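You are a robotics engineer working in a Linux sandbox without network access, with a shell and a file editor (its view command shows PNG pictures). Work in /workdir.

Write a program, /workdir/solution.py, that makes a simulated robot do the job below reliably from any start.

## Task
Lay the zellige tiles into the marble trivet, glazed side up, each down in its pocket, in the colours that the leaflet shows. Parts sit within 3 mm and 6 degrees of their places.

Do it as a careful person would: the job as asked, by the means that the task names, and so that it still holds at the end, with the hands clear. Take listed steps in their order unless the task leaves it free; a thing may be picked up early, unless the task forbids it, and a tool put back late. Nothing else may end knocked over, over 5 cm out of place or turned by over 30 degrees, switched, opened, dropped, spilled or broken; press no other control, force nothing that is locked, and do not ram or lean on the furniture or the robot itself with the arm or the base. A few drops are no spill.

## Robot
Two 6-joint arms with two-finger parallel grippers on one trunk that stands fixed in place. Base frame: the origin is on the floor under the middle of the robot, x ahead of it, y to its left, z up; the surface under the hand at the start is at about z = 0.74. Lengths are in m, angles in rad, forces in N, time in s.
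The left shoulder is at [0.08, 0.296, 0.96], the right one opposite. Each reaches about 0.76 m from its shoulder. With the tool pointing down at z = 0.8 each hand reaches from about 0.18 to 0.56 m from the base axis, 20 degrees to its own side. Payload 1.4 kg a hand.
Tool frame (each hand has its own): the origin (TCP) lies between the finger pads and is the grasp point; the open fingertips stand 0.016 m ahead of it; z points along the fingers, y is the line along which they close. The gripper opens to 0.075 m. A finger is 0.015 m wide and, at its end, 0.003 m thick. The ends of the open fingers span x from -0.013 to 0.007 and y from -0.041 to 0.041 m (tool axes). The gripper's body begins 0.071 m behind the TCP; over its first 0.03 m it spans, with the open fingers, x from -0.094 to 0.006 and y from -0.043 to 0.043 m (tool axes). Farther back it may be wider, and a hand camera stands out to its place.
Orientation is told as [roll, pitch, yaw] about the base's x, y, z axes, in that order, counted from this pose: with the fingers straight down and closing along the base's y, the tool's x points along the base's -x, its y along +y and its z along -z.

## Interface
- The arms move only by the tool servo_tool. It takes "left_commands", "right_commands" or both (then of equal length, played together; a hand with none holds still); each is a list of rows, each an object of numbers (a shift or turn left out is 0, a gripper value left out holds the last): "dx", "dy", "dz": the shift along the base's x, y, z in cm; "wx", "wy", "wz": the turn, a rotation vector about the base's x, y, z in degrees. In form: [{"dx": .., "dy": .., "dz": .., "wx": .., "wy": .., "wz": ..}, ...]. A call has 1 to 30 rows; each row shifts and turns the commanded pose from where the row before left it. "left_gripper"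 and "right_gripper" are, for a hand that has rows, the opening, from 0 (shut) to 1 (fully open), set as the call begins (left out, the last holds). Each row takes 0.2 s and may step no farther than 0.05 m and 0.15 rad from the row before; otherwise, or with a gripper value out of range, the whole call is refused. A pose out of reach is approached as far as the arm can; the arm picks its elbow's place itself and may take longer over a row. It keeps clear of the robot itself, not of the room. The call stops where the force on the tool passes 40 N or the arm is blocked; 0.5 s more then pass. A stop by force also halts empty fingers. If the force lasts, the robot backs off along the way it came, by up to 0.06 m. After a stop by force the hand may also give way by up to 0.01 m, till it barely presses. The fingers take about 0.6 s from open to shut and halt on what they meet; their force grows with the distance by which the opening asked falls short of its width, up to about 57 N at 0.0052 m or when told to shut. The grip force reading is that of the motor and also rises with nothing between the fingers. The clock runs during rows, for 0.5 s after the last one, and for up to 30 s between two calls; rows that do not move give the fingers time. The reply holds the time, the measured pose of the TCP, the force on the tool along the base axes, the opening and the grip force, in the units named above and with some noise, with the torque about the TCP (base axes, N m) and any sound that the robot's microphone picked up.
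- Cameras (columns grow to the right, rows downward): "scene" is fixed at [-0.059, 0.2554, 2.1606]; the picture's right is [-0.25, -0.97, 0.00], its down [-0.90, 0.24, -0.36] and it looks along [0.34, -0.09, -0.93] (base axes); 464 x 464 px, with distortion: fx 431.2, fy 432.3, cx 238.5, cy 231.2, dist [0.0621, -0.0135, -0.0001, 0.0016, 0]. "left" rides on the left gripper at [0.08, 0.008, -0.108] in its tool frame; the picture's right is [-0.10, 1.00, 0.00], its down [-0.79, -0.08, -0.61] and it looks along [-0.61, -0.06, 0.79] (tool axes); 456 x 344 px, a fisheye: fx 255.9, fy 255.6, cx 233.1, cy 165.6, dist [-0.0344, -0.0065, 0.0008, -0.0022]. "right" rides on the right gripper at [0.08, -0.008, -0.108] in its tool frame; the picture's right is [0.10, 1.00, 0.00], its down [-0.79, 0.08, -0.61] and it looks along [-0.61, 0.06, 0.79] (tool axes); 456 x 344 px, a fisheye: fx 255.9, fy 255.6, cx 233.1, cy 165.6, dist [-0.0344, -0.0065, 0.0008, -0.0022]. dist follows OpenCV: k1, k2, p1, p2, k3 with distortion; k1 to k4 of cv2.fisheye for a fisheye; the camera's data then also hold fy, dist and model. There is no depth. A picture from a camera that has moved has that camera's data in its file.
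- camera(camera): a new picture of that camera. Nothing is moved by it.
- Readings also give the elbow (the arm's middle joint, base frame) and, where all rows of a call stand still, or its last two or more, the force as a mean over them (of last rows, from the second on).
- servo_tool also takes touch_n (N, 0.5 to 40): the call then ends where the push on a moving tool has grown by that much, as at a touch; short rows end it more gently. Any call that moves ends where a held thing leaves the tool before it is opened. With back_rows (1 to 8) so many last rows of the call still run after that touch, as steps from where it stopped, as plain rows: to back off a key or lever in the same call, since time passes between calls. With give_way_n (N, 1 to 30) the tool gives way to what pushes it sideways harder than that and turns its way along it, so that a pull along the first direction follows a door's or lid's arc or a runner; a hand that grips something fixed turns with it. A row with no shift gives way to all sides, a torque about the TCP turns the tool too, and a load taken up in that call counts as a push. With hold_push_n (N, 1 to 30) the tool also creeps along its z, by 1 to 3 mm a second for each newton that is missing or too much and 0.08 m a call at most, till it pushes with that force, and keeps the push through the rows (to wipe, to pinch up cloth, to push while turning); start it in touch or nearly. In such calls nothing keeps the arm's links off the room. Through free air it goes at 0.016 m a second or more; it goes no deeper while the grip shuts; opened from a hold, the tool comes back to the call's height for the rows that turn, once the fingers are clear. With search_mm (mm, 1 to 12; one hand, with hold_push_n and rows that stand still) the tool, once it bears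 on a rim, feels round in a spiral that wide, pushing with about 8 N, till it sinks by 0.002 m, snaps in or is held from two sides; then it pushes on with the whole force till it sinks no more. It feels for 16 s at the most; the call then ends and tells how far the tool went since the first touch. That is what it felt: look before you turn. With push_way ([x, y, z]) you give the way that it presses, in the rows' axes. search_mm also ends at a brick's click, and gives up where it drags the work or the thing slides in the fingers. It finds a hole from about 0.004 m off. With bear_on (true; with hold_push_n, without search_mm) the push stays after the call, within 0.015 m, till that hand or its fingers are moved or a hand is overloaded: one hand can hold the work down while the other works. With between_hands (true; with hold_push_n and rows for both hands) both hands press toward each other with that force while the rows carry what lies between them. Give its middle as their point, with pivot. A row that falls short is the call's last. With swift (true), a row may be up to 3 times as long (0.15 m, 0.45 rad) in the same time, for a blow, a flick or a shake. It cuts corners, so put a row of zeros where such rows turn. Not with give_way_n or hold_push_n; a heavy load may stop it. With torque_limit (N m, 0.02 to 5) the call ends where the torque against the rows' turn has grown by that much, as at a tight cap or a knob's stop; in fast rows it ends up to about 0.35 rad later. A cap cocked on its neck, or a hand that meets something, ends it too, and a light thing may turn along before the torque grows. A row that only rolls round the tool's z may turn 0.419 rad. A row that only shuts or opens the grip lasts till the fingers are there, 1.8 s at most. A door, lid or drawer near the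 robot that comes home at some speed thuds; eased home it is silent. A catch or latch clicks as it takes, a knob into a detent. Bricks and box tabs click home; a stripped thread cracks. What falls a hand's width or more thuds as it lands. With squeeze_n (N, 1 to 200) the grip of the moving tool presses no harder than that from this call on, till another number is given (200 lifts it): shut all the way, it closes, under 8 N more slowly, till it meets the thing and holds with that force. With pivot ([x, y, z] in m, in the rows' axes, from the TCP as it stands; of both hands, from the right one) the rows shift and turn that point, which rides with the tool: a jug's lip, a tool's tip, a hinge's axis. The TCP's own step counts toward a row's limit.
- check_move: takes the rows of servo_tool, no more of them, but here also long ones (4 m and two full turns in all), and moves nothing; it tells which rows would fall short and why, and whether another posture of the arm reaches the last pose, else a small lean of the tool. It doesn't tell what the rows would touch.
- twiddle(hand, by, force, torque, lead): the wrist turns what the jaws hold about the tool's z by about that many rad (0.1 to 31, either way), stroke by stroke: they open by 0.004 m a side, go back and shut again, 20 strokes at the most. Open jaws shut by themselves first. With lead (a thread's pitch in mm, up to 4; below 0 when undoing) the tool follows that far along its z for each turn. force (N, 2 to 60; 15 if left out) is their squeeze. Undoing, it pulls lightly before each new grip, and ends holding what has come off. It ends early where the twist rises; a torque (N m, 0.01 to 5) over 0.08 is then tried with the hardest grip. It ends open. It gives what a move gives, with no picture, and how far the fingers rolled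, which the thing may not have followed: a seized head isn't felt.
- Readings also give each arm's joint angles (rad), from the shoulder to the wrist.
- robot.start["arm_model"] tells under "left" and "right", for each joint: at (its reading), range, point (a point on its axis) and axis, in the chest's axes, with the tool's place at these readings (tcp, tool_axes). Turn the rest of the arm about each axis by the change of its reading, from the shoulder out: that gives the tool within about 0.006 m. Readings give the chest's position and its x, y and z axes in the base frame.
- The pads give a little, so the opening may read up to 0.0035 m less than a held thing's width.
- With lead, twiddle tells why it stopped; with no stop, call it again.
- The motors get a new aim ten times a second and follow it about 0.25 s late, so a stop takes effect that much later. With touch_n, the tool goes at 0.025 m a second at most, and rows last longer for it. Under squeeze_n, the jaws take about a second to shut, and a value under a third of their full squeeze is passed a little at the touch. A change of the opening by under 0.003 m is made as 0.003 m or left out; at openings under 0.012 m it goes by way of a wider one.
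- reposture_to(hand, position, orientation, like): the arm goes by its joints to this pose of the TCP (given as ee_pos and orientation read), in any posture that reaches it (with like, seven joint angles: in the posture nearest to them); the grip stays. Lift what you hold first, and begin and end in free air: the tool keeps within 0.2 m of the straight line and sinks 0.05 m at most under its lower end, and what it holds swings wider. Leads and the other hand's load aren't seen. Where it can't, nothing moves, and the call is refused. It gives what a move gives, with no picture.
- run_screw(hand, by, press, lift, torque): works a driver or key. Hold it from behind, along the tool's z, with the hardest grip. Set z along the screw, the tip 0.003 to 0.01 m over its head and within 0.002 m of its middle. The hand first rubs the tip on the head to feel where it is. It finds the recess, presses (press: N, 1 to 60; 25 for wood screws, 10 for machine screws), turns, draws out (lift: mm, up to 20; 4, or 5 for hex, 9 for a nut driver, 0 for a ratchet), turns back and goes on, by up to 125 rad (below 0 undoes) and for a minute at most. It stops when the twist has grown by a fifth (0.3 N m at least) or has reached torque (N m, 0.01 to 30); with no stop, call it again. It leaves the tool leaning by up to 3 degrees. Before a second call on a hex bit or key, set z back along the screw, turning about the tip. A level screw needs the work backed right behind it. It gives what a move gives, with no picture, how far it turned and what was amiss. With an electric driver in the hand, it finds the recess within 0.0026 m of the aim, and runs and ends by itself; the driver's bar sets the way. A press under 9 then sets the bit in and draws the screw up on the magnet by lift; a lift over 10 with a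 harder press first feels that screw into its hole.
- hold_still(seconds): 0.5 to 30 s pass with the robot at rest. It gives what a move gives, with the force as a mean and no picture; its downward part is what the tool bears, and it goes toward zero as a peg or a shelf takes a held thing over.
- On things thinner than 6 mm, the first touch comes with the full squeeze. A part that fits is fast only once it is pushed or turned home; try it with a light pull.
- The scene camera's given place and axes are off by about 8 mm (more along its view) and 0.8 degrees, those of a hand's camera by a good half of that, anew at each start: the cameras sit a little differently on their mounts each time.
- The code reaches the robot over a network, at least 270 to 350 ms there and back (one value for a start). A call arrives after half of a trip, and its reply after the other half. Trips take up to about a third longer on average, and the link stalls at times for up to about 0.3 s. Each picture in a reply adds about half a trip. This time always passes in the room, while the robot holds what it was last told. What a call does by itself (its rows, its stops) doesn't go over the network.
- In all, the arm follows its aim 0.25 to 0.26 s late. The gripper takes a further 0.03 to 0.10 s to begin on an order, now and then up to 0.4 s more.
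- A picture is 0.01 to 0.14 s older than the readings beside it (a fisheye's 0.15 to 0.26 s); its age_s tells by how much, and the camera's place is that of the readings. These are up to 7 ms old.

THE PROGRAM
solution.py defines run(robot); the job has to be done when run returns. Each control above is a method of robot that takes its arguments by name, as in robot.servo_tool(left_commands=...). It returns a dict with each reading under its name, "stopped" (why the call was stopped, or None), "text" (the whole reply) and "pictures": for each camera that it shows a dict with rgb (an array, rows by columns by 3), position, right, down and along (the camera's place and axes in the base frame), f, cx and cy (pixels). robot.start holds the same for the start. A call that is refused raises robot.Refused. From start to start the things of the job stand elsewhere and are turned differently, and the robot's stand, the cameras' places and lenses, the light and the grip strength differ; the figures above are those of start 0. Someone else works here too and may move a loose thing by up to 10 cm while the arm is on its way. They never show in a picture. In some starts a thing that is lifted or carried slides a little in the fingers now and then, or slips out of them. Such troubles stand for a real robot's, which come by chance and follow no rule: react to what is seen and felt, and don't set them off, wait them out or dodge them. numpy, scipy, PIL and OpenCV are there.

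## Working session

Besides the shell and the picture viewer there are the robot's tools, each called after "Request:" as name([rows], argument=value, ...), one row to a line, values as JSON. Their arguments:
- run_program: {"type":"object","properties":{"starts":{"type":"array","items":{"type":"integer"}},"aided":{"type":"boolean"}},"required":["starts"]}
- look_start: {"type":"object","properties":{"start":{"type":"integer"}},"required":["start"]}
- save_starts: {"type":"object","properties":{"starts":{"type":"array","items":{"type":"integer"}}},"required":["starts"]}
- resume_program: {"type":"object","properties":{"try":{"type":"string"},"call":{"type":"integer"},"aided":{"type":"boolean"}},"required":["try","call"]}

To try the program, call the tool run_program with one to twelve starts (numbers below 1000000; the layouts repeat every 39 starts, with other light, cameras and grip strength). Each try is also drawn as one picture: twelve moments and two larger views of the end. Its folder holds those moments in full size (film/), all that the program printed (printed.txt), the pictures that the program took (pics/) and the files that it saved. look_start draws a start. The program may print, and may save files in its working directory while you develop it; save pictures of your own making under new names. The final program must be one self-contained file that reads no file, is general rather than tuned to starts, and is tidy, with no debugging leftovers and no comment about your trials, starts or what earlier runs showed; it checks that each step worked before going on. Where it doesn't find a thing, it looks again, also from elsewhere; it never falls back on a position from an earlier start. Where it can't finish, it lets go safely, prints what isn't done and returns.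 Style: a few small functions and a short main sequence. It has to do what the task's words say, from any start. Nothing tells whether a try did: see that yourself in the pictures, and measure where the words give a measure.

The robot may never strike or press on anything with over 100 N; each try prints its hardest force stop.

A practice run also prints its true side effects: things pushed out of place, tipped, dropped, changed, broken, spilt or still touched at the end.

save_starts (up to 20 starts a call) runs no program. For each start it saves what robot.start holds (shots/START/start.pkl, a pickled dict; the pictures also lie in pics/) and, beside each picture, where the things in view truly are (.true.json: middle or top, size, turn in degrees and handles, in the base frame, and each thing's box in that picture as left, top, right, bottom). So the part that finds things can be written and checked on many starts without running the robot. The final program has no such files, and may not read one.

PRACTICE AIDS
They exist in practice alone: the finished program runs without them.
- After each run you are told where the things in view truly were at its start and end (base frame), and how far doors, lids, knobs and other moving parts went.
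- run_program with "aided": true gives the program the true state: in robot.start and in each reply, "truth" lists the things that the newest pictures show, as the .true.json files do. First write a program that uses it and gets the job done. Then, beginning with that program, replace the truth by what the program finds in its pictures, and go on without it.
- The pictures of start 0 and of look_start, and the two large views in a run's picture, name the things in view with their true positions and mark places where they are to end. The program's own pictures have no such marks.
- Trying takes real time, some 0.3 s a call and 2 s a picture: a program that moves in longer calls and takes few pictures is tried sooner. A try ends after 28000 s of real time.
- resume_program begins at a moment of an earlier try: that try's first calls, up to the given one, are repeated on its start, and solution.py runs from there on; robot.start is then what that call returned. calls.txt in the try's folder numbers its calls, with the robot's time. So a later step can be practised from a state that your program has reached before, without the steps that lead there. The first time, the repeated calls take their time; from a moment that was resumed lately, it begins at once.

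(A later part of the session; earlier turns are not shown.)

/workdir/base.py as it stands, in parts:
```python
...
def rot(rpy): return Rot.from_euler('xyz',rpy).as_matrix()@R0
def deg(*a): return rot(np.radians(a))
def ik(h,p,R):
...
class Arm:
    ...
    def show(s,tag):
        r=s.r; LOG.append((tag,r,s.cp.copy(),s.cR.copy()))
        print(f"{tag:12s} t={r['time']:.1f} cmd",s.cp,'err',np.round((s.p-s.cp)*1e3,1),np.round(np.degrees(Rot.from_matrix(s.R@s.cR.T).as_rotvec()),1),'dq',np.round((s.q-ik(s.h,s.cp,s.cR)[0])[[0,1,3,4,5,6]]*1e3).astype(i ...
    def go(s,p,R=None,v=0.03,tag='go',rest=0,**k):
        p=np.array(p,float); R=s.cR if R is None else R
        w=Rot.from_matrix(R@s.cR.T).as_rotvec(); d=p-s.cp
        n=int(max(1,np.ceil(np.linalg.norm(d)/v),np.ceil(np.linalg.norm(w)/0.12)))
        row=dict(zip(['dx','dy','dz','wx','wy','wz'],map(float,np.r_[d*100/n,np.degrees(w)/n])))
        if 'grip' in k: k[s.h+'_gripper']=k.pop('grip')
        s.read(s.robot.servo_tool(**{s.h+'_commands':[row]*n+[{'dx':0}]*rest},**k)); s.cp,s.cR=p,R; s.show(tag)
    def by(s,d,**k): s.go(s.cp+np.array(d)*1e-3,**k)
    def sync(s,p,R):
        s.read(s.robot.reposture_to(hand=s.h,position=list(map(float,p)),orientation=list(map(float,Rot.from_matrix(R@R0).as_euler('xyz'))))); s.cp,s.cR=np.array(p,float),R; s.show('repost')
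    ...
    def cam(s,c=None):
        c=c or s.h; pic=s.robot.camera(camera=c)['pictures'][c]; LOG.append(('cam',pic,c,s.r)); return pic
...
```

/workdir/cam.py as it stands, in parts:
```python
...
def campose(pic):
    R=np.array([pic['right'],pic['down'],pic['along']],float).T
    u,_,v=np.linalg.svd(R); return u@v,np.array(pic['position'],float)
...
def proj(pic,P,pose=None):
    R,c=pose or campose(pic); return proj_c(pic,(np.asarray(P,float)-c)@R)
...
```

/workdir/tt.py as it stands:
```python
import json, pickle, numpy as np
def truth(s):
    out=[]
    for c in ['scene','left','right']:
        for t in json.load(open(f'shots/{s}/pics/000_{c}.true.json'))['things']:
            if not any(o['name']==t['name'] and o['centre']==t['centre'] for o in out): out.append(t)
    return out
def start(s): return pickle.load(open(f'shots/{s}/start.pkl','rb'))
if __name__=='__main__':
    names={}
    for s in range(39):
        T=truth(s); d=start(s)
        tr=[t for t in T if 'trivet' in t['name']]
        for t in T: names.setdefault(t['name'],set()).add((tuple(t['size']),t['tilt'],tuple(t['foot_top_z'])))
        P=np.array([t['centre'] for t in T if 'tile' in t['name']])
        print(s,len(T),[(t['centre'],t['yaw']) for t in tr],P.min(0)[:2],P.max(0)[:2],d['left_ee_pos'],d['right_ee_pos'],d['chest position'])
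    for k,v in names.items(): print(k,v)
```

```bash
cd /workdir; sed -n 3,46p runs/009_start0/printed.txt | cut -c1-150 | sed 's/w 0.0//; s/  */ /g'
```

```text
go t=8.0 cmd [0.479 0.277 0.76 ] err [-0.8 -0.6 7.5] [-0.2 -0. 0.5] dq [ -1 -17 -2 20 -4 7] F [-2.6 -0.5 1.5] stopped in row 
repost t=9.0 cmd [0.4782 0.2764 0.7695] err [ 0.1 -0.8 -1.3] [-0.3 -0. 0.4] dq [ 0 4 1 -5 -2 5] F [ 3. -1. -1.] 
go t=10.4 cmd [0.4782 0.2764 0.7655] err [-0.4 -1.4 2.1] [-0.2 0.1 0.2] dq [ 2 -5 -2 7 -2 5] F [ 1.4 -0.2 3.2] 
go t=15.5 cmd [ 0.536 -0.017 0.83 ] err [0.4 1.3 1.3] [ 0.6 -0.6 0.6] dq [ -1 -11 21 -22 -8 -7] F [-5.3 -3.6 0.7] 
go t=17.1 cmd [ 0.536 -0.017 0.785] err [-1.9 -0.5 2.4] [0.2 0.1 0.5] dq [ -1 -12 13 0 -8 -7] F [-0.1 -0.3 1.2] 
go t=20.1 cmd [ 0.536 -0.017 0.76 ] err [ 0.2 -0.2 14.2] [0.2 0.1 0.4] dq [ -2 -24 -12 35 -8 -7] F [-5.7 -2.5 0.6] stopped in row
repost t=21.1 cmd [ 0.5362 -0.0172 0.7762] err [ 0.7 1.2 -0.4] [ 0.4 -0.1 0.4] dq [-1 1 -1 -7 -8 -5] F [-2.5 -0.7 -0.9] 
go t=22.7 cmd [ 0.5362 -0.0172 0.7722] err [0.7 0.7 3.1] [ 0.2 -0. 0.3] dq [-1 -4 -7 6 -5 -5] F [-0.9 -0.8 1.2] 
left t=24.5 cmd [0.4632 0.2764 0.7655] err [10.7 -1.3 2.1] [-0.5 -2.3 0.4] dq [ -2 -1 -7 -34 -5 6] F [ 4.8 -0.2 2.1] 
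right t=24.5 cmd [ 0.5212 -0.0172 0.7722] err [8.9 2.4 2.2] [ 0.6 -1.7 0.4] dq [ -4 5 -10 -27 1 -12] F [7. 2.4 0.6] 
[0.4739 0.2751 0.7676] [ 0.5301 -0.0148 0.7744]
left t=25.9 cmd [0.4482 0.2764 0.7655] err [14.8 -0.6 2.2] [-0.2 -3.3 0.5] dq [ 0 -5 -4 -49 2 6] F [6.5 0.6 0.7] 
right t=25.9 cmd [ 0.5062 -0.0172 0.7722] err [17.9 2.5 3.5] [ 0.6 -4.3 -0.3] dq [ -5 3 0 -72 27 -13] F [ 3.8 -1.2 -0.9] 
[0.463 0.2758 0.7677] [ 0.5241 -0.0147 0.7757]
left t=27.3 cmd [0.4332 0.2764 0.7655] err [28.1 -0.8 2.3] [ 0. -6.6 0.4] dq [ -1 -5 -2 -109 9 7] F [ 8.8 -0.2 -1.5] 
right t=27.3 cmd [ 0.4912 -0.0172 0.7722] err [29.7 2. 5.4] [ 0.8 -6.8 -0.9] dq [ -10 5 -5 -108 51 -16] F [10.6 1.5 -3.3] 
[0.4613 0.2756 0.7678] [ 0.5209 -0.0152 0.7776]
left t=28.8 cmd [0.4182 0.2764 0.7655] err [42.1 -0.8 2.4] [ 0.2 -9.5 0.4] dq [ 2 -3 -13 -150 15 5] F [10.5 1.1 -1.1] 
right t=28.8 cmd [ 0.4762 -0.0172 0.7722] err [41.5 2.2 8.4] [ 0.8 -9.5 -1.5] dq [ -15 5 -9 -143 79 -20] F [14.2 0. -0.2] 
[0.4603 0.2756 0.7679] [ 0.5177 -0.015 0.7806]
left t=30.6 cmd [0.4032 0.2764 0.7655] err [55.5 -0.6 2.8] [ 0.3 -13.2 0.4] dq [ 1 -14 -3 -213 19 6] F [14.6 0.8 -4.1] 
right t=30.6 cmd [ 0.4612 -0.0172 0.7722] err [28.6 7.2 8.2] [ 1.5 -6.8 -0.4] dq [ -5 -4 -6 -101 44 -12] F [5.5 1. 5.6] 
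[0.4587 0.2758 0.7683] [ 0.4898 -0.01 0.7804]
left t=32.0 cmd [0.3882 0.2764 0.7655] err [68.4 -0.8 2.7] [ 0.3 -15.8 0.3] dq [ 1 -15 -14 -246 23 5] F [9.5 0. 0.3] 
right t=32.0 cmd [ 0.4462 -0.0172 0.7722] err [25.1 7.7 8.4] [ 1.8 -5.6 -0.1] dq [ -6 -4 -11 -86 30 -16] F [6.2 0.4 5.9] 
[0.4566 0.2756 0.7682] [ 0.4713 -0.0095 0.7806]
left t=33.4 cmd [0.3732 0.2764 0.7655] err [80.2 -0.9 1.1] [ 0.3 -18.4 0.2] dq [ 0 -15 -22 -285 26 2] F [14.8 0.1 3.8] 
right t=33.4 cmd [ 0.4312 -0.0172 0.7722] err [24.2 8.5 8.6] [ 1.8 -5.7 -0.1] dq [ -3 -5 -9 -86 33 -14] F [6.1 0.9 6.6] 
[0.4534 0.2755 0.7666] [ 0.4554 -0.0087 0.7808]
left t=34.8 cmd [0.3582 0.2764 0.7655] err [93.9 -0.8 0.2] [ 0.2 -21.7 0.1] dq [ -1 -21 -22 -334 27 0] F [21. 0.6 7.4] 
right t=34.8 cmd [ 0.4162 -0.0172 0.7722] err [26.3 8.8 8.6] [ 2. -6. -0.2] dq [ -6 -3 -8 -95 33 -17] F [7.8 1.7 5.5] 
[0.4521 0.2756 0.7657] [ 0.4425 -0.0084 0.7808]
left t=36.7 cmd [0.3432 0.2764 0.7655] err [107.7 -1.1 -1.1] [ 0.1 -25. -0. ] dq [ -3 -28 -28 -379 29 -3] F [15.4 2.7 15.4] 
right t=36.7 cmd [ 0.4012 -0.0172 0.7722] err [23.9 8.7 8.7] [ 2.4 -5.7 -0.2] dq [ -7 -9 2 -96 29 -14] F [5.9 0.9 6.5] 
[0.4509 0.2753 0.7644] [ 0.4251 -0.0085 0.7809]
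left t=38.6 cmd [0.3282 0.2764 0.7655] err [131. -0.5 2.7] [ 0.2 -30.5 -0.1] dq [ -4 -46 -37 -445 36 -6] F [1.2 0.6 1.2] 
right t=38.6 cmd [ 0.3862 -0.0172 0.7722] err [22.3 6.4 7.1] [ 2. -5.4 0.3] dq [ -9 -10 8 -93 29 -26] F [ 2.9 1.6 -1.2] 
[0.4592 0.2759 0.7682] [ 0.4085 -0.0108 0.7793]
left t=40.0 cmd [0.3132 0.2764 0.7655] err [145.4 -0.7 3. ] [ 0.3 -33.9 -0.3] dq [ -4 -68 -51 -471 43 -6] F [6.3 0.5 1.9] 
right t=40.0 cmd [ 0.3712 -0.0172 0.7722] err [20.2 6.8 5.9] [ 1.9 -4.6 0.2] dq [-10 -6 0 -80 21 -24] F [ 2.5 1.9 -0.4] 
[0.4586 0.2757 0.7685] [ 0.3914 -0.0104 0.7781]
left t=41.4 cmd [0.2982 0.2764 0.7655] err [159.3 -0.9 2.5] [ 0.4 -36.9 -0.3] dq [ -4 -80 -73 -491 48 -5] F [8.5 1. 3.8] 
right t=41.4 cmd [ 0.3562 -0.0172 0.7722] err [21.2 6.8 6.2] [ 1.9 -4.4 0.4] dq [-13 -2 -7 -76 21 -28] F [ 3.1 1.9 -1.6] 
[0.4575 0.2755 0.768 ] [ 0.3774 -0.0104 0.7784]
```

```bash
cd /workdir; python3 -c "
import pickle,numpy as np
from base import *
L=pickle.load(open('runs/009_start0/log.pkl','rb'))
for e in L:
    if e[0]=='left': r=e[1]; print(r['time'],r['left_joint angles'],ik('left',e[2],e[3])[0].round(2),r['left_contact_force'],r['left_torque'],np.degrees(r['left_orientation']).round(0),[k for k in r if 'left' not in k and 'right' not in k and k not in ('text','time','stopped','pictures','chest axes','chest position')])
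from tt import *
from cam import campose
for s in range(0,39,4):
    d=start(s); o=[]
    for h in ['left','right']:
        R=rot(d[h+'_orientation']); Rc,c=campose(d['pictures'][h]); p=d['pictures'][h]
        o+=[R.T@(c-d[h+'_ee_pos']),R.T@Rc[:,2],p['f'],p['rgb'].shape[:2]]
    print(s,*o,d['pictures']['scene']['rgb'].shape)
"
```

```text
24.5 [0.056, 0.742, 0.0, 1.672, 0.511, 1.578, 0.059] [0.06 0.74 0.   1.68 0.54 1.58 0.05] [4.8, -0.2, 2.1] [0.01, -0.08, -0.02] [ -0. -12.   0.] []
25.9 [0.061, 0.717, 0.0, 1.714, 0.51, 1.587, 0.059] [0.06 0.72 0.   1.72 0.56 1.59 0.05] [6.5, 0.6, 0.7] [-0.06, 0.03, -0.02] [  0. -12.   0.] []
27.3 [0.061, 0.688, 0.0, 1.772, 0.445, 1.59, 0.059] [0.06 0.69 0.   1.77 0.55 1.58 0.05] [8.8, -0.2, -1.5] [0.05, 0.03, 0.02] [  0. -14.  -0.] []
28.8 [0.063, 0.684, 0.0, 1.777, 0.443, 1.59, 0.058] [0.06 0.69 0.   1.79 0.59 1.57 0.05] [10.5, 1.1, -1.1] [-0.01, 0.0, 0.02] [  0. -14.  -0.] []
30.6 [0.061, 0.668, 0.0, 1.805, 0.417, 1.587, 0.059] [0.06 0.68 0.   1.81 0.63 1.57 0.05] [14.6, 0.8, -4.1] [0.0, -0.09, 0.02] [  0. -14.  -0.] []
32.0 [0.061, 0.672, 0.0, 1.798, 0.436, 1.585, 0.058] [0.06 0.69 0.   1.81 0.68 1.56 0.05] [9.5, 0.0, 0.3] [0.04, -0.25, -0.03] [  0. -14.  -0.] []
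33.4 [0.061, 0.67, 0.0, 1.81, 0.429, 1.585, 0.058] [0.06 0.68 0.   1.83 0.71 1.56 0.06] [14.8, 0.1, 3.8] [0.08, -0.09, 0.02] [  0. -13.  -0.] []
34.8 [0.061, 0.66, 0.0, 1.834, 0.405, 1.583, 0.058] [0.06 0.68 0.   1.86 0.74 1.56 0.06] [21.0, 0.6, 7.4] [0.03, -0.05, -0.01] [ -0. -14.  -0.] []
36.7 [0.061, 0.658, 0.0, 1.843, 0.396, 1.583, 0.058] [0.06 0.69 0.   1.87 0.77 1.55 0.06] [15.4, 2.7, 15.4] [-0.11, -0.3, -0.01] [ -0. -14.  -0.] []
38.6 [0.061, 0.648, 0.0, 1.847, 0.365, 1.587, 0.058] [0.07 0.69 0.   1.88 0.81 1.55 0.06] [1.2, 0.6, 1.2] [-0.05, -0.09, -0.01] [  0. -16.  -0.] []
40.0 [0.061, 0.663, 0.0, 1.815, 0.407, 1.588, 0.058] [0.07 0.73 0.   1.87 0.88 1.55 0.06] [6.3, 0.5, 1.9] [0.0, -0.07, -0.02] [  0. -15.  -0.] []
41.4 [0.061, 0.67, 0.0, 1.803, 0.424, 1.587, 0.058] [0.07 0.75 0.   1.88 0.92 1.54 0.06] [8.5, 1.0, 3.8] [-0.01, -0.11, -0.02] [  0. -14.  -0.] []
43.2 [0.061, 0.67, 0.0, 1.81, 0.426, 1.587, 0.059] [0.07 0.76 0.   1.9  0.94 1.53 0.06] [10.9, 0.0, 4.0] [0.05, -0.11, -0.03] [  0. -14.   0.] []
44.8 [0.063, 0.665, 0.0, 1.822, 0.414, 1.587, 0.059] [0.07 0.77 0.   1.92 0.95 1.53 0.06] [14.9, 1.8, 8.5] [-0.04, -0.07, -0.01] [  0. -14.  -0.] []
46.1 [0.063, 0.663, 0.0, 1.831, 0.408, 1.587, 0.059] [0.07 0.78 0.   1.95 0.97 1.53 0.06] [19.7, 1.0, 12.5] [0.02, -0.11, -0.04] [  0. -14.  -0.] []
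47.6 [0.063, 0.658, 0.0, 1.843, 0.394, 1.587, 0.059] [0.07 0.8  0.   1.98 0.98 1.52 0.06] [20.4, 0.9, 17.3] [0.0, -0.07, -0.05] [  0. -14.  -0.] []
51.4 [0.061, 0.668, 0.0, 1.82, 0.346, 1.599, 0.054] [0.06 0.67 0.   1.82 0.4  1.59 0.06] [1.6, 0.2, 5.4] [0.02, 0.03, 0.03] [  1. -18.  -0.] ['stops so far']
53.2 [0.061, 0.578, 0.0, 1.766, 0.506, 1.599, 0.054] [0.06 0.57 0.   1.75 0.57 1.59 0.06] [0.5, 0.6, -1.8] [-0.01, -0.05, 0.03] [  1. -17.  -0.] ['stops so far']
0 [ 0.08    0.0072 -0.1072] [-0.6099 -0.057   0.7904] 255.9 (344, 456) [ 0.0791 -0.0076 -0.1086] [-0.6096  0.0619  0.7903] 255.9 (344, 456) (464, 464, 3)
4 [ 0.0802  0.0087 -0.1075] [-0.61  -0.061  0.79 ] 255.9 (344, 456) [ 0.0796 -0.0083 -0.1085] [-0.61    0.059   0.7902] 255.9 (344, 456) (464, 464, 3)
8 [ 0.0792  0.0074 -0.1074] [-0.6105 -0.0581  0.7899] 255.9 (344, 456) [ 0.0806 -0.0077 -0.1083] [-0.6098  0.059   0.7904] 255.9 (344, 456) (464, 464, 3)
12 [ 0.0792  0.0081 -0.1076] [-0.6095 -0.0615  0.7904] 255.9 (344, 456) [ 0.0806 -0.0083 -0.1084] [-0.6102  0.0576  0.7901] 255.9 (344, 456) (464, 464, 3)
16 [ 0.0796  0.0083 -0.1075] [-0.6101 -0.0579  0.7902] 255.9 (344, 456) [ 0.0802 -0.0084 -0.1082] [-0.6103  0.06    0.7899] 255.9 (344, 456) (464, 464, 3)
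20 [ 0.0793  0.0077 -0.1073] [-0.6092 -0.0588  0.7908] 255.9 (344, 456) [ 0.0804 -0.0075 -0.1087] [-0.6087  0.06    0.7912] 255.9 (344, 456) (464, 464, 3)
24 [ 0.0801  0.007  -0.1074] [-0.6112 -0.0596  0.7893] 255.9 (344, 456) [ 0.08   -0.0073 -0.1081] [-0.6097  0.0603  0.7903] 255.9 (344, 456) (464, 464, 3)
28 [ 0.0803  0.0084 -0.1074] [-0.6094 -0.0596  0.7906] 255.9 (344, 456) [ 0.0792 -0.0083 -0.1086] [-0.6088  0.0597  0.7911] 255.9 (344, 456) (464, 464, 3)
32 [ 0.0792  0.0073 -0.1074] [-0.6086 -0.0602  0.7912] 255.9 (344, 456) [ 0.0802 -0.0075 -0.1082] [-0.6084  0.0592  0.7914] 255.9 (344, 456) (464, 464, 3)
36 [ 0.0804  0.0081 -0.1074] [-0.6077 -0.0584  0.792 ] 255.9 (344, 456) [ 0.0791 -0.0081 -0.1087] [-0.6086  0.061   0.7911] 255.9 (344, 456) (464, 464, 3)
```

```bash
cd /workdir; cat > fitgeo.py <<'E'
from cam import *
import pickle
from scipy.optimize import least_squares
from scipy.ndimage import map_coordinates, gaussian_filter
np.set_printoptions(precision=4,suppress=True,linewidth=170)
def rz(a): return np.array([[np.cos(a),-np.sin(a)],[np.sin(a),np.cos(a)]])
def star(a,b): t=np.arange(16)*np.pi/8; r=np.where(np.arange(16)%2,b,a); return np.c_[r*np.cos(t),r*np.sin(t)]
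names='Rs rs pc pl ps pw ps2 dc dl dw sc Rm rm ey ex ew'.split()
g0=np.array([25.5,19.5,62,32,14,15,14,95.5,25.5,16,149,19,14.5,49,80,138])
def polys(g):
    Rs,rs,pc,pl,ps,pw,ps2,dc,dl,dw,sc,Rm,rm,ey,ex,ew=g*1e-3
    out=[star(Rs,rs)]
    for k in range(8): out.append((np.array([[pl,0],[ps,pw],[-ps2,pw],[-pl,0],[-ps2,-pw],[ps,-pw]])+[pc,0])@rz(np.pi/8+k*np.pi/4).T)
    for k in range(8): out.append((np.array([[dl,0],[0,dw],[-dl,0],[0,-dw]])+[dc,0])@rz(k*np.pi/4).T)
    out+=[star(Rm,rm)+[sc,0],star(Rm,rm)-[sc,0]]
    e=.185
    out.append(np.array([[e,-ey],[e,ey],[ex,ew],[-ex,ew],[-e,ey],[-e,-ey],[-ex,-ew],[ex,-ew]])[::-1])
    return out
N0=[[max(1,int(np.linalg.norm(b-a)/0.004)) for a,b in zip(p,np.roll(p,-1,0))] for p in polys(g0)]
def samples(g):
    P=[];T=[];I=[]
    for i,(p,ns) in enumerate(zip(polys(g),N0)):
        for a,b,n in zip(p,np.roll(p,-1,0),ns):
            for t in (np.arange(n)+1)/(n+1): P.append(a+(b-a)*t); T.append((b-a)/np.linalg.norm(b-a)); I.append(i)
    P=np.array(P);T=np.array(T); return np.c_[P,P[:,0]*0],np.c_[T,T[:,0]*0],np.array(I)
def search(pic,pose,P,T,reach):
    gray=gaussian_filter(pic['rgb'].astype(float).mean(2),0.6)
    u=proj(pic,P,pose); t=proj(pic,P+T*1e-4,pose)-u; t/=np.linalg.norm(t,axis=1)[:,None]
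    n=np.c_[t[:,1],-t[:,0]]; o=proj(pic,P+np.c_[T[:,1],-T[:,0],T[:,2]]*1e-4,pose)-u; n*=np.sign((n*o).sum(1))[:,None]
    s=np.arange(-reach-1,reach+1.01,.5); v=0
    for k in (-1,0,1):
        q=u[:,None]+n[:,None]*s[:,None]+k*t[:,None]; v=v+map_coordinates(gray,[q[...,1],q[...,0]],order=1)/3
    d=v[:,2:]-v[:,:-2]; j=d[:,1:-1].argmax(1)+1; r=np.arange(len(j)); a,b,c=d[r,j-1],d[r,j],d[r,j+1]
    off=s[j+1]+.25*(a-c)/np.minimum(a-2*b+c,-1e-6)
    ok=(b>5)&(b>=a)&(b>=c)&(u[:,0]>4)&(u[:,0]<450)&(u[:,1]>4)&(u[:,1]<240)
    return u+n*off[:,None],n,ok
def mv(pose,x): R,c=pose; return Rot.from_rotvec(x[:3]).as_matrix()@R,c+x[3:6]
if __name__=='__main__':
    pics=[list(r['pictures'].values())[0] for t,r in pickle.load(open('runs/005_start0/log.pkl','rb')) if t=='cam'][:2]
    pics+=[e[1] for e in pickle.load(open('runs/006_start0/log.pkl','rb')) if e[0]=='cam'][20:27]
    pics+=[e[1] for e in pickle.load(open('runs/007_start0/log.pkl','rb')) if e[0]=='cam'][12:15]
    Rt=Rot.from_euler('z',-78,degrees=True).as_matrix(); ct=np.array([.51,.13,.76])
    poses=[]
    for p in pics:
        R,c=campose(p); poses.append((Rt.T@R,Rt.T@(c+[0.006,0,0]-ct)))
    g=g0.copy(); P,T,I=samples(g)
    for k,p in enumerate(pics):
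        for reach in (10,7,5,3,2):
            m,n,ok=search(p,poses[k],P,T,reach)
            x=least_squares(lambda x:((proj(p,P,mv(poses[k],x))-m)*n).sum(1)[ok],np.zeros(6),loss='cauchy',f_scale=reach/4).x; poses[k]=mv(poses[k],x)
    for it in range(2):
        P,T,I=samples(g); M=[search(p,q,P,T,2) for p,q in zip(pics,poses)]
        def f(x):
            P=samples(x[:len(g)])[0]
            return np.concatenate([((proj(p,P,mv(q,x[len(g)+6*k:]))-m)*n).sum(1)[ok] for k,(p,q,(m,n,ok)) in enumerate(zip(pics,poses,M))])
        r=least_squares(f,np.r_[g,np.zeros(6*len(pics))],loss='cauchy',f_scale=.3,x_scale='jac',max_nfev=25)
        poses=[mv(q,r.x[len(g)+6*k:]) for k,q in enumerate(poses)]; g=r.x[:len(g)]
        print(dict(zip(names,g.round(2).tolist())),np.median(abs(r.fun)))
    for p,(R,c) in zip(pics,poses):
        R1,c1=campose(p); print(c1,(Rt@c+ct-c1)*1e3,np.degrees(Rot.from_matrix(Rt@R@R1.T).as_rotvec()))
    im=cv2.resize(pics[1]['rgb'],None,fx=3,fy=3,interpolation=cv2.INTER_CUBIC)
    for p in polys(g):
        for a,b in zip(p,np.roll(p,-1,0)):
            q=np.linspace(a,b,8); u=proj(pics[1],np.c_[q,q[:,0]*0],poses[1]); cv2.polylines(im,[((u+.5)*3*16-8).astype('i4')],False,(0,255,0),1,cv2.LINE_AA,4)
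    cv2.imwrite('v/a.png',im[:750,:,::-1])
E
time python3 fitgeo.py
```

```text
{'Rs': 27.49, 'rs': 21.15, 'pc': 63.82, 'pl': 34.62, 'ps': 16.14, 'pw': 15.4, 'ps2': 16.13, 'dc': 98.73, 'dl': 27.79, 'dw': 17.53, 'sc': 153.68, 'Rm': 47.68, 'rm': -4.93, 'ey': 49.91, 'ex': 97.04, 'ew': 137.94} 0.10031248915408203
{'Rs': 27.51, 'rs': 21.11, 'pc': 63.89, 'pl': 34.66, 'ps': 16.2, 'pw': 15.41, 'ps2': 16.22, 'dc': 98.83, 'dl': 27.86, 'dw': 17.56, 'sc': 153.9, 'Rm': 31.91, 'rm': 7.56, 'ey': 49.95, 'ex': 96.86, 'ew': 137.81} 0.10864871690640213
[0.3692 0.1381 1.0069] [-2.942   4.0416  4.8784] [-0.4663 -1.3241  0.0825]
[0.4195 0.1366 0.9654] [-2.7161  2.8758  3.6965] [-0.2964 -1.0714  0.0395]
[0.2998 0.1583 0.9675] [-3.2909  3.935   4.7305] [-0.3628 -1.3075  0.119 ]
[0.3296 0.155  0.9675] [-3.6463  2.3245  4.3138] [-0.5188 -1.5653 -0.1042]
[0.2994 0.1584 0.9669] [-2.8697  4.2295  4.5595] [-0.316  -1.0834  0.0772]
[0.299  0.1862 0.9669] [-3.7391  2.2502  4.6554] [-0.3038 -1.141  -0.0038]
[0.3    0.1581 0.9667] [-3.0506  3.8756  4.5109] [-0.4449 -1.4665 -0.0399]
[0.2998 0.1579 0.9391] [-3.4472  3.9876  5.4455] [-0.3845 -1.2017  0.0345]
[0.3003 0.1578 0.9652] [-3.1229  3.5083  3.6612] [-0.3901 -1.3273  0.0038]
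[0.3732 0.1466 0.9315] [-3.9106  2.6314  4.9841] [-0.4381 -1.1938 -0.138 ]
[0.3738 0.1474 0.8961] [-3.7198  2.3195  5.1431] [-0.4358 -1.2247 -0.1254]
[0.3743 0.1479 0.876 ] [-3.7124  2.577   5.0102] [-0.4296 -1.2564 -0.1781]
real	0m19.398s
user	0m25.382s
sys	0m0.136s
```

View /workdir/v/a.png

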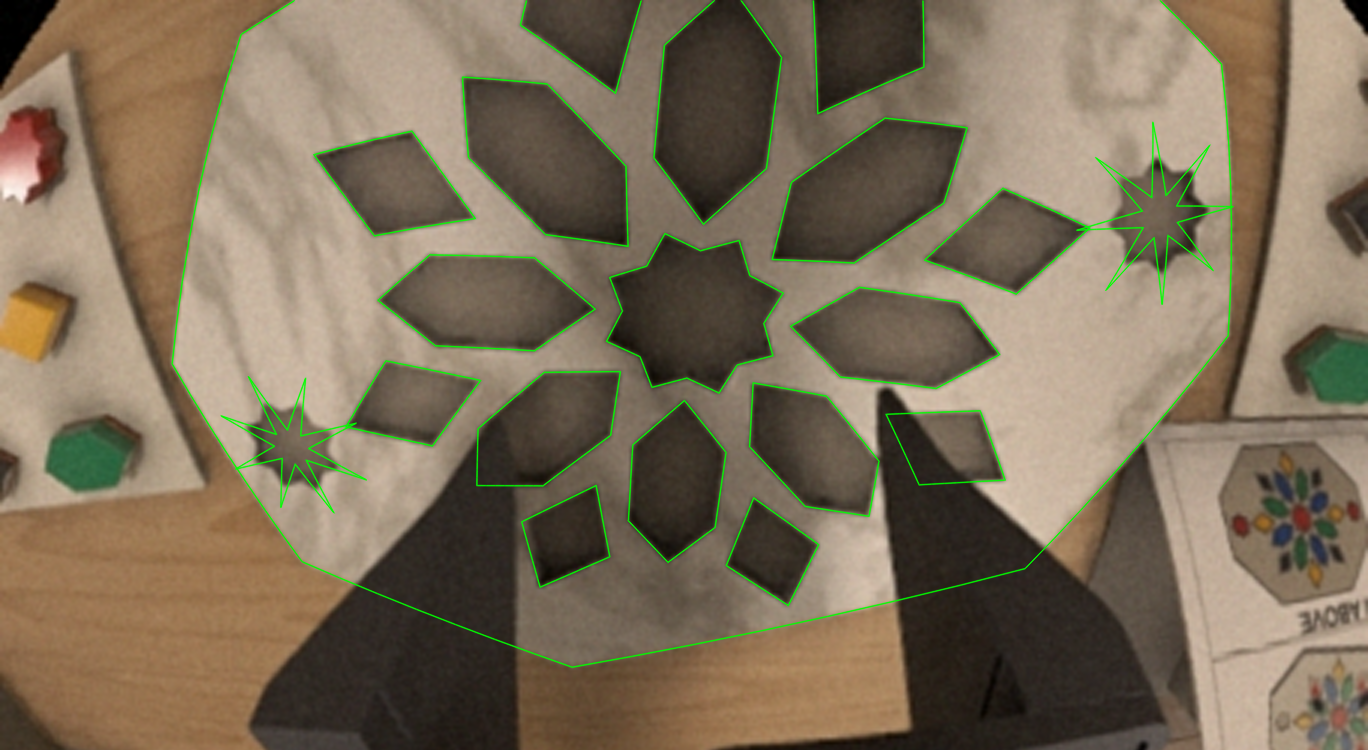

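```bash
cd /workdir; sed -i 's/^g0=.*/g0=np.array([27.5,21.1,64,34.7,16.2,15.4,16.2,99,27.9,17.6,154,20.5,15.7,50,97,138])/' fitgeo.py; python3 fitgeo.py | head -2
python3 - <<'E'
from tt import *
from base import *
# smallest lean about a level closing axis that reaches each pocket
def tool(az,lean): return Rot.from_euler('z',az).as_matrix()@rot([0,-lean,0])
lo=np.array([-2.5,-1.5,-1,0.45,-1.45,0.1,-1.98]); hi=np.array([2.9,2.0,1,3.0,1.45,3.0,1.98])
def best(h,p,azs):
    for l in sorted(range(-30,61,5),key=abs):
        for az in azs:
            q,c=ik(h,p,tool(az,np.radians(l)))
            if c<1 and (q>=lo).all() and (q<=hi).all(): return l
    return 99
for s in range(39):
    t=[t for t in truth(s) if 'trivet' in t['name']][0]; c=np.array(t['centre']); y=np.radians(t['yaw']); o=[]
    P=[(.064,np.pi/8+k*np.pi/4,[0,np.pi]) for k in range(8)]+[(.099,k*np.pi/4,np.radians([32,-32,148,-148])) for k in range(8)]+[(.154,k*np.pi,np.arange(8)*np.pi/4+np.pi/8) for k in range(2)]
    for r,a,azs in P:
        p=np.array([c[0]+r*np.cos(a+y),c[1]+r*np.sin(a+y),.78]); o.append(min((best(h,p,np.array(azs)+a+y) for h in('left','right')),key=abs))
    if s in (0,1,2,4,6,7,8,9,10,12,15,21,24,25,29,32): print(s,c[:2],t['yaw'],o[:8],o[8:16],o[16:])
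E
```

```text
{'Rs': 27.52, 'rs': 21.12, 'pc': 63.9, 'pl': 34.67, 'ps': 16.21, 'pw': 15.41, 'ps2': 16.2, 'dc': 98.84, 'dl': 27.88, 'dw': 17.56, 'sc': 153.89, 'Rm': 20.54, 'rm': 15.79, 'ey': 49.99, 'ex': 96.81, 'ew': 137.82} 0.1017036153664784
{'Rs': 27.52, 'rs': 21.11, 'pc': 63.89, 'pl': 34.67, 'ps': 16.22, 'pw': 15.41, 'ps2': 16.19, 'dc': 98.83, 'dl': 27.88, 'dw': 17.55, 'sc': 153.89, 'Rm': 20.54, 'rm': 15.8, 'ey': 49.99, 'ex': 96.81, 'ew': 137.82} 0.10063710623753393
0 [0.51 0.13] -78.0 [15, 15, 10, 0, 0, 0, 0, 0] [15, 25, -15, 0, 0, 0, 0, 0] [20, 0]
1 [0.56 0.08] -78.0 [30, 30, 35, 60, 0, 0, 0, -25] [30, 45, 35, 25, 0, 0, 0, -15] [25, 0]
2 [0.51 0.03] -78.0 [25, 25, -15, 0, 0, 0, 0, -5] [0, 30, 30, 0, 0, 0, 0, 0] [0, 0]
4 [0.56 0.03] -78.0 [40, 40, 45, 50, 10, 5, 0, 25] [25, 45, 40, 30, 0, 0, 0, 5] [-10, 0]
6 [0.476 0.11 ] -166.0 [0, 0, 10, 10, 0, 0, 0, 0] [0, 0, 0, 20, 0, 0, 0, 0] [0, 25]
7 [0.55  0.097] 177.0 [0, 0, 30, 30, 30, -5, 0, 0] [0, 0, 25, 35, 35, 25, 0, 0] [0, 50]
8 [ 0.51 -0.02] -78.0 [-5, 30, -25, 0, 0, 0, 0, 0] [0, 25, 35, -10, 0, 0, 0, 0] [0, 0]
9 [0.493 0.015] 1.0 [25, 0, 0, 0, 0, 0, 0, 25] [30, 20, 0, 0, 0, 0, 0, 20] [40, 0]
10 [ 0.56 -0.02] -78.0 [45, 40, 40, 45, 15, 10, 10, 15] [-5, 35, 45, 40, 0, 0, 0, 0] [-5, 0]
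12 [0.56 0.13] -78.0 [25, 30, 25, 0, 0, 0, 0, -5] [25, 35, 35, 20, 0, 0, 0, -5] [30, 0]
15 [ 0.515 -0.087] 169.0 [0, 0, 0, 15, 20, 20, 0, 0] [0, 0, 0, 0, 25, 30, 20, 0] [0, 40]
21 [0.601 0.114] -5.0 [40, 99, -15, 10, 10, 40, 45, 40] [50, 40, -5, 0, 0, 0, 35, 45] [99, 0]
24 [0.559 0.035] 178.0 [10, 20, 40, 35, 40, 50, 10, 5] [0, 0, 20, 45, 45, 35, 0, 0] [0, 60]
25 [0.403 0.034] 178.0 [0, 0, 0, 0, 0, 0, 0, 0] [0, 0, 0, 0, -5, 0, 0, 0] [0, 20]
29 [ 0.51 -0.07] -78.0 [0, 20, 20, -10, 0, 0, 0, 0] [0, 20, 30, -20, 0, 0, 0, 0] [0, 0]
32 [0.508 0.011] -179.0 [0, 0, 30, 30, 30, 0, 0, 0] [0, 0, 0, 25, 35, 20, 0, 0] [0, 45]
```

```bash
cd /workdir; python3 - <<'E'
from tt import *
import cv2
ims=[]
for s in [1,4,6,9,13,21,28,37]:
    for h in ['left','right']:
        i=start(s)['pictures'][h]['rgb'][...,::-1].copy(); cv2.putText(i,f'{s} {h}',(150,20),0,.6,(0,255,255),2)
        cv2.drawMarker(i,(166,140) if h=='left' else (168,136),(0,255,0),0,8); cv2.drawMarker(i,(295,129) if h=='left' else (301,147),(0,255,0),0,8); ims.append(i)
cv2.imwrite('v/a.png',np.vstack([np.hstack(ims[i:i+4]) for i in (0,4,8,12)]))
E
```

```text
(no output)
```

View /workdir/v/a.png

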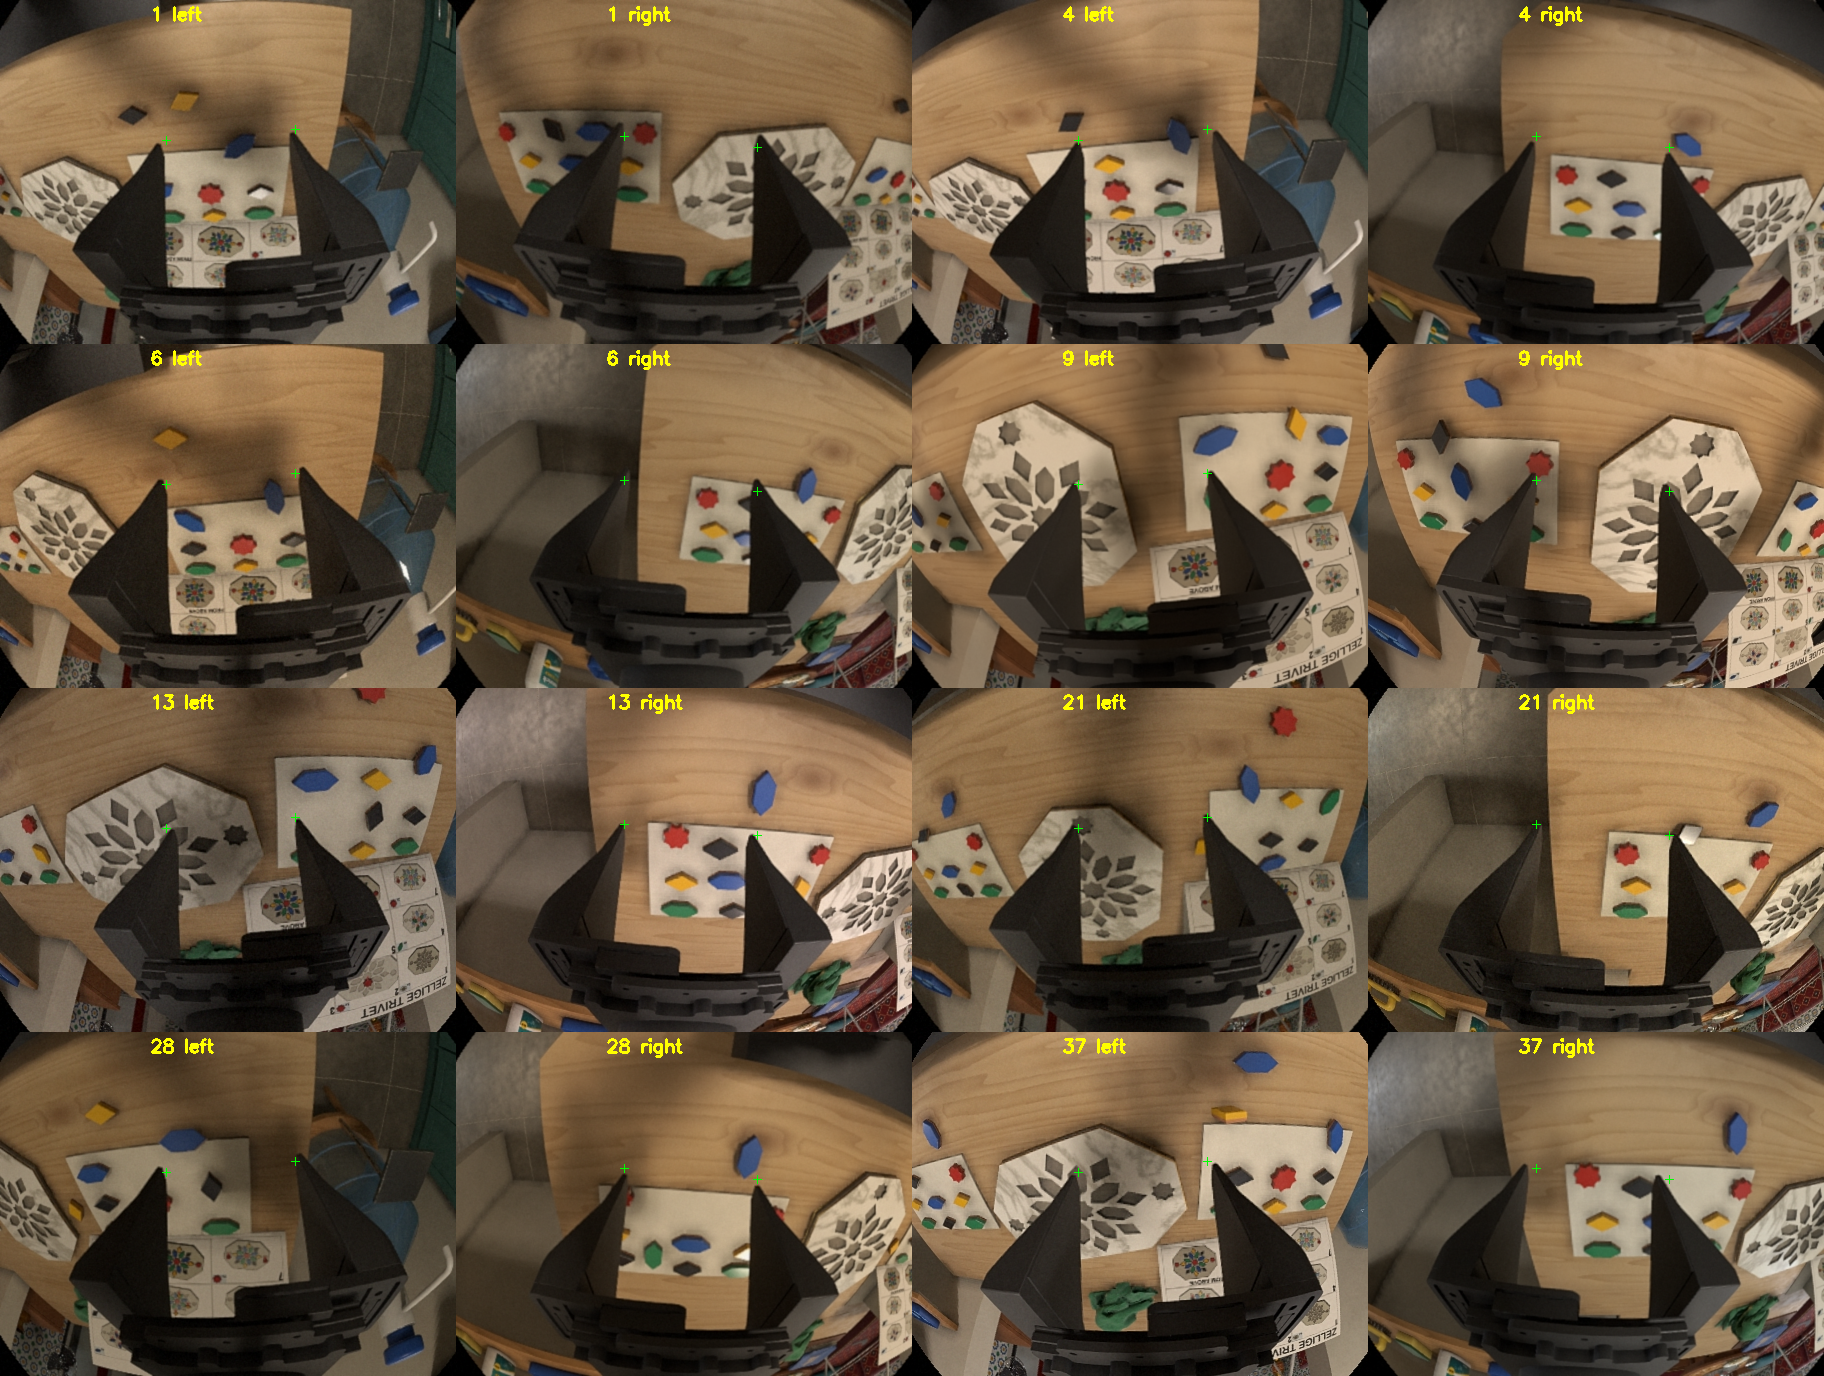

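```bash
cd /workdir; cat > e.py <<'E'
def main(robot):
    T=[t for t in robot.start['truth'] if 'trivet' in t['name']][0]; c=np.array(T['centre'])
    for h,s in (('left',1),('right',-1)):
        a=Arm(robot,h); o=Arm(robot,'right' if h=='left' else 'left')
        if h=='left': o.go([0.28,-0.33,0.98],deg(0,0,0))
        y=np.radians(T['yaw']); Q=np.array([[np.cos(y),-np.sin(y)],[np.sin(y),np.cos(y)]])
        spot=c[:2]+Q@[-s*0.125,-0.07]
        a.go([*spot,0.90],deg(0,0,0),rest=2)
        a.go([*spot,0.80],deg(0,0,0),rest=2)
        for g in (1,0.75,0.5,0.25,0): a.by([0,0,0],grip=g,rest=4); a.cam()
        a.by([0,0,-35],touch_n=4,v=0.003); a.cam()
        a.sync(a.p+[0,0,0.1],a.cR); a.go([0.28,0.33*s,0.98],deg(0,0,0))
E
cat base.py e.py > solution.py; sed -i 's/        print(f"{tag:12s}/        if VERB: print(f"{tag:12s}/; s/^LOG=\[\]/LOG=[]; VERB=0/' solution.py
```

```text
(no output)
```

Request:
run_program(starts=[2,8], aided=true)

```text
start 2: the program ran to its end; ended at 51 s after 33 calls; force stops 0; side effects: none; picture: runs/010_start2/film.png
truly, at the start (base frame, m): marble trivet middle [0.51, 0.03, 0.75], turned -78.0 degrees; large star tile middle [0.274, 0.407, 0.748], turned 2.0 degrees; petal tile middle [0.397, 0.5, 0.756], turned -93.0 degrees; diamond tile middle [0.397, 0.4, 0.756], turned -90.0 degrees; petal tile middle [0.533, 0.5, 0.756], turned -90.0 degrees; diamond tile middle [0.533, -0.34, 0.756], turned -87.0 degrees; petal tile middle [0.37, 0.311, 0.756], turned -133.0 degrees; diamond tile middle [0.465, -0.24, 0.756], turned -87.0 degrees; petal tile middle [0.505, 0.313, 0.756], turned -17.0 degrees; diamond tile middle [0.465, 0.5, 0.756], turned -87.0 degrees; petal tile middle [0.465, -0.34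, 0.756], turned -93.0 degrees; diamond tile middle [0.465, -0.44, 0.756], turned -90.0 degrees; petal tile middle [0.533, -0.24, 0.756], turned -90.0 degrees; diamond tile middle [0.463, 0.382, 0.756], turned -40.0 degrees; petal tile middle [0.312, -0.237, 0.748], turned -107.0 degrees; diamond tile middle [0.533, 0.4, 0.756], turned -87.0 degrees
truly, at the end (base frame, m): marble trivet middle [0.51, 0.03, 0.75], turned -78.0 degrees; large star tile middle [0.274, 0.407, 0.748], turned 2.0 degrees; petal tile middle [0.397, 0.5, 0.756], turned -93.0 degrees; diamond tile middle [0.397, 0.4, 0.756], turned -90.0 degrees; petal tile middle [0.533, 0.5, 0.756], turned -90.0 degrees; diamond tile middle [0.533, -0.34, 0.756], turned -87.0 degrees; petal tile middle [0.37, 0.311, 0.756], turned -133.0 degrees; diamond tile middle [0.465, -0.24, 0.756], turned -87.0 degrees; petal tile middle [0.505, 0.313, 0.756], turned -17.0 degrees; diamond tile middle [0.465, 0.5, 0.756], turned -87.0 degrees; petal tile middle [0.465, -0.34, 0.756], turned -93.0 degrees; diamond tile middle [0.465, -0.44, 0.756], turned -90.0 degrees; petal tile middle [0.533, -0.24, 0.756], turned -90.0 degrees; diamond tile middle [0.463, 0.382, 0.756], turned -40.0 degrees; petal tile middle [0.312, -0.237, 0.748], turned -107.0 degrees; diamond tile middle [0.533, 0.4, 0.756], turned -87.0 degrees

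start 8: the program ran to its end; ended at 53 s after 33 calls; force stops 0; side effects: none; picture: runs/010_start8/film.png
truly, at the start (base frame, m): marble trivet middle [0.51, -0.02, 0.75], turned -78.0 degrees; large star tile middle [0.443, 0.348, 0.756], turned -9.0 degrees; petal tile middle [0.397, 0.45, 0.756], turned -93.0 degrees; diamond tile middle [0.224, 0.296, 0.748], turned 141.0 degrees; petal tile middle [0.533, 0.45, 0.756], turned -90.0 degrees; diamond tile middle [0.533, -0.39, 0.756], turned -87.0 degrees; petal tile middle [0.341, 0.282, 0.753], turned 34.0 degrees; diamond tile middle [0.465, -0.29, 0.756], turned -87.0 degrees; petal tile middle [0.533, 0.25, 0.756], turned -93.0 degrees; diamond tile middle [0.465, 0.45, 0.756], turned -87.0 degrees; petal tile middle [0.451, -0.391, 0.756], turned -101.0 degrees; diamond tile middle [0.465, -0.49, 0.756], turned -90.0 degrees; petal tile middle [0.533, -0.29, 0.756], turned -90.0 degrees; diamond tile middle [0.465, 0.25, 0.756], turned -90.0 degrees; petal tile middle [0.316, -0.298, 0.748], turned -17.0 degrees; diamond tile middle [0.533, 0.35, 0.756], turned -87.0 degrees
truly, at the end (base frame, m): marble trivet middle [0.51, -0.02, 0.75], turned -78.0 degrees; large star tile middle [0.443, 0.348, 0.756], turned -9.0 degrees; petal tile middle [0.397, 0.45, 0.756], turned -93.0 degrees; diamond tile middle [0.224, 0.296, 0.748], turned 141.0 degrees; petal tile middle [0.533, 0.45, 0.756], turned -90.0 degrees; diamond tile middle [0.533, -0.39, 0.756], turned -87.0 degrees; petal tile middle [0.341, 0.282, 0.753], turned 34.0 degrees; diamond tile middle [0.465, -0.29, 0.756], turned -87.0 degrees; petal tile middle [0.533, 0.25, 0.756], turned -93.0 degrees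; diamond tile middle [0.465, 0.45, 0.756], turned -87.0 degrees; petal tile middle [0.451, -0.391, 0.756], turned -101.0 degrees; diamond tile middle [0.465, -0.49, 0.756], turned -90.0 degrees; petal tile middle [0.533, -0.29, 0.756], turned -90.0 degrees; diamond tile middle [0.465, 0.25, 0.756], turned -90.0 degrees; petal tile middle [0.316, -0.298, 0.748], turned -17.0 degrees; diamond tile middle [0.533, 0.35, 0.756], turned -87.0 degrees
```

```bash
cd /workdir; python3 - <<'E'
import pickle,cv2,numpy as np
L=pickle.load(open('runs/010_start2/log.pkl','rb'))
C=[e for e in L if e[0]=='cam']; print([(e[3][e[2]+'_width'],e[3][e[2]+'_ee_pos'][2]) for e in C])
ims=[]
for k in (0,3,5,6):
    i=(255*(C[k][1]['rgb'][100:310,70:400,::-1]/255.)**0.6).astype('uint8'); i=cv2.resize(i,None,fx=3,fy=3,interpolation=cv2.INTER_CUBIC)
    for x in range(80,400,20): cv2.putText(i,str(x),((x-70)*3-10,12),0,.4,(0,0,255),1); cv2.line(i,((x-70)*3+1,14),((x-70)*3+1,24),(0,0,255))
    for y in range(120,310,20): cv2.putText(i,str(y),(0,(y-100)*3+5),0,.4,(0,0,255),1)
    ims.append(i)
cv2.imwrite('v/a.png',np.vstack([np.hstack(ims[:2]),np.hstack(ims[2:])]))
E
```

```text
[(0.075, 0.8013), (0.056, 0.8008), (0.038, 0.7999), (0.019, 0.8), (0.0, 0.7999), (0.0, 0.7763), (0.075, 0.8361), (0.056, 0.833), (0.038, 0.8329), (0.019, 0.8329), (0.0, 0.833), (0.0, 0.8007)]
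```

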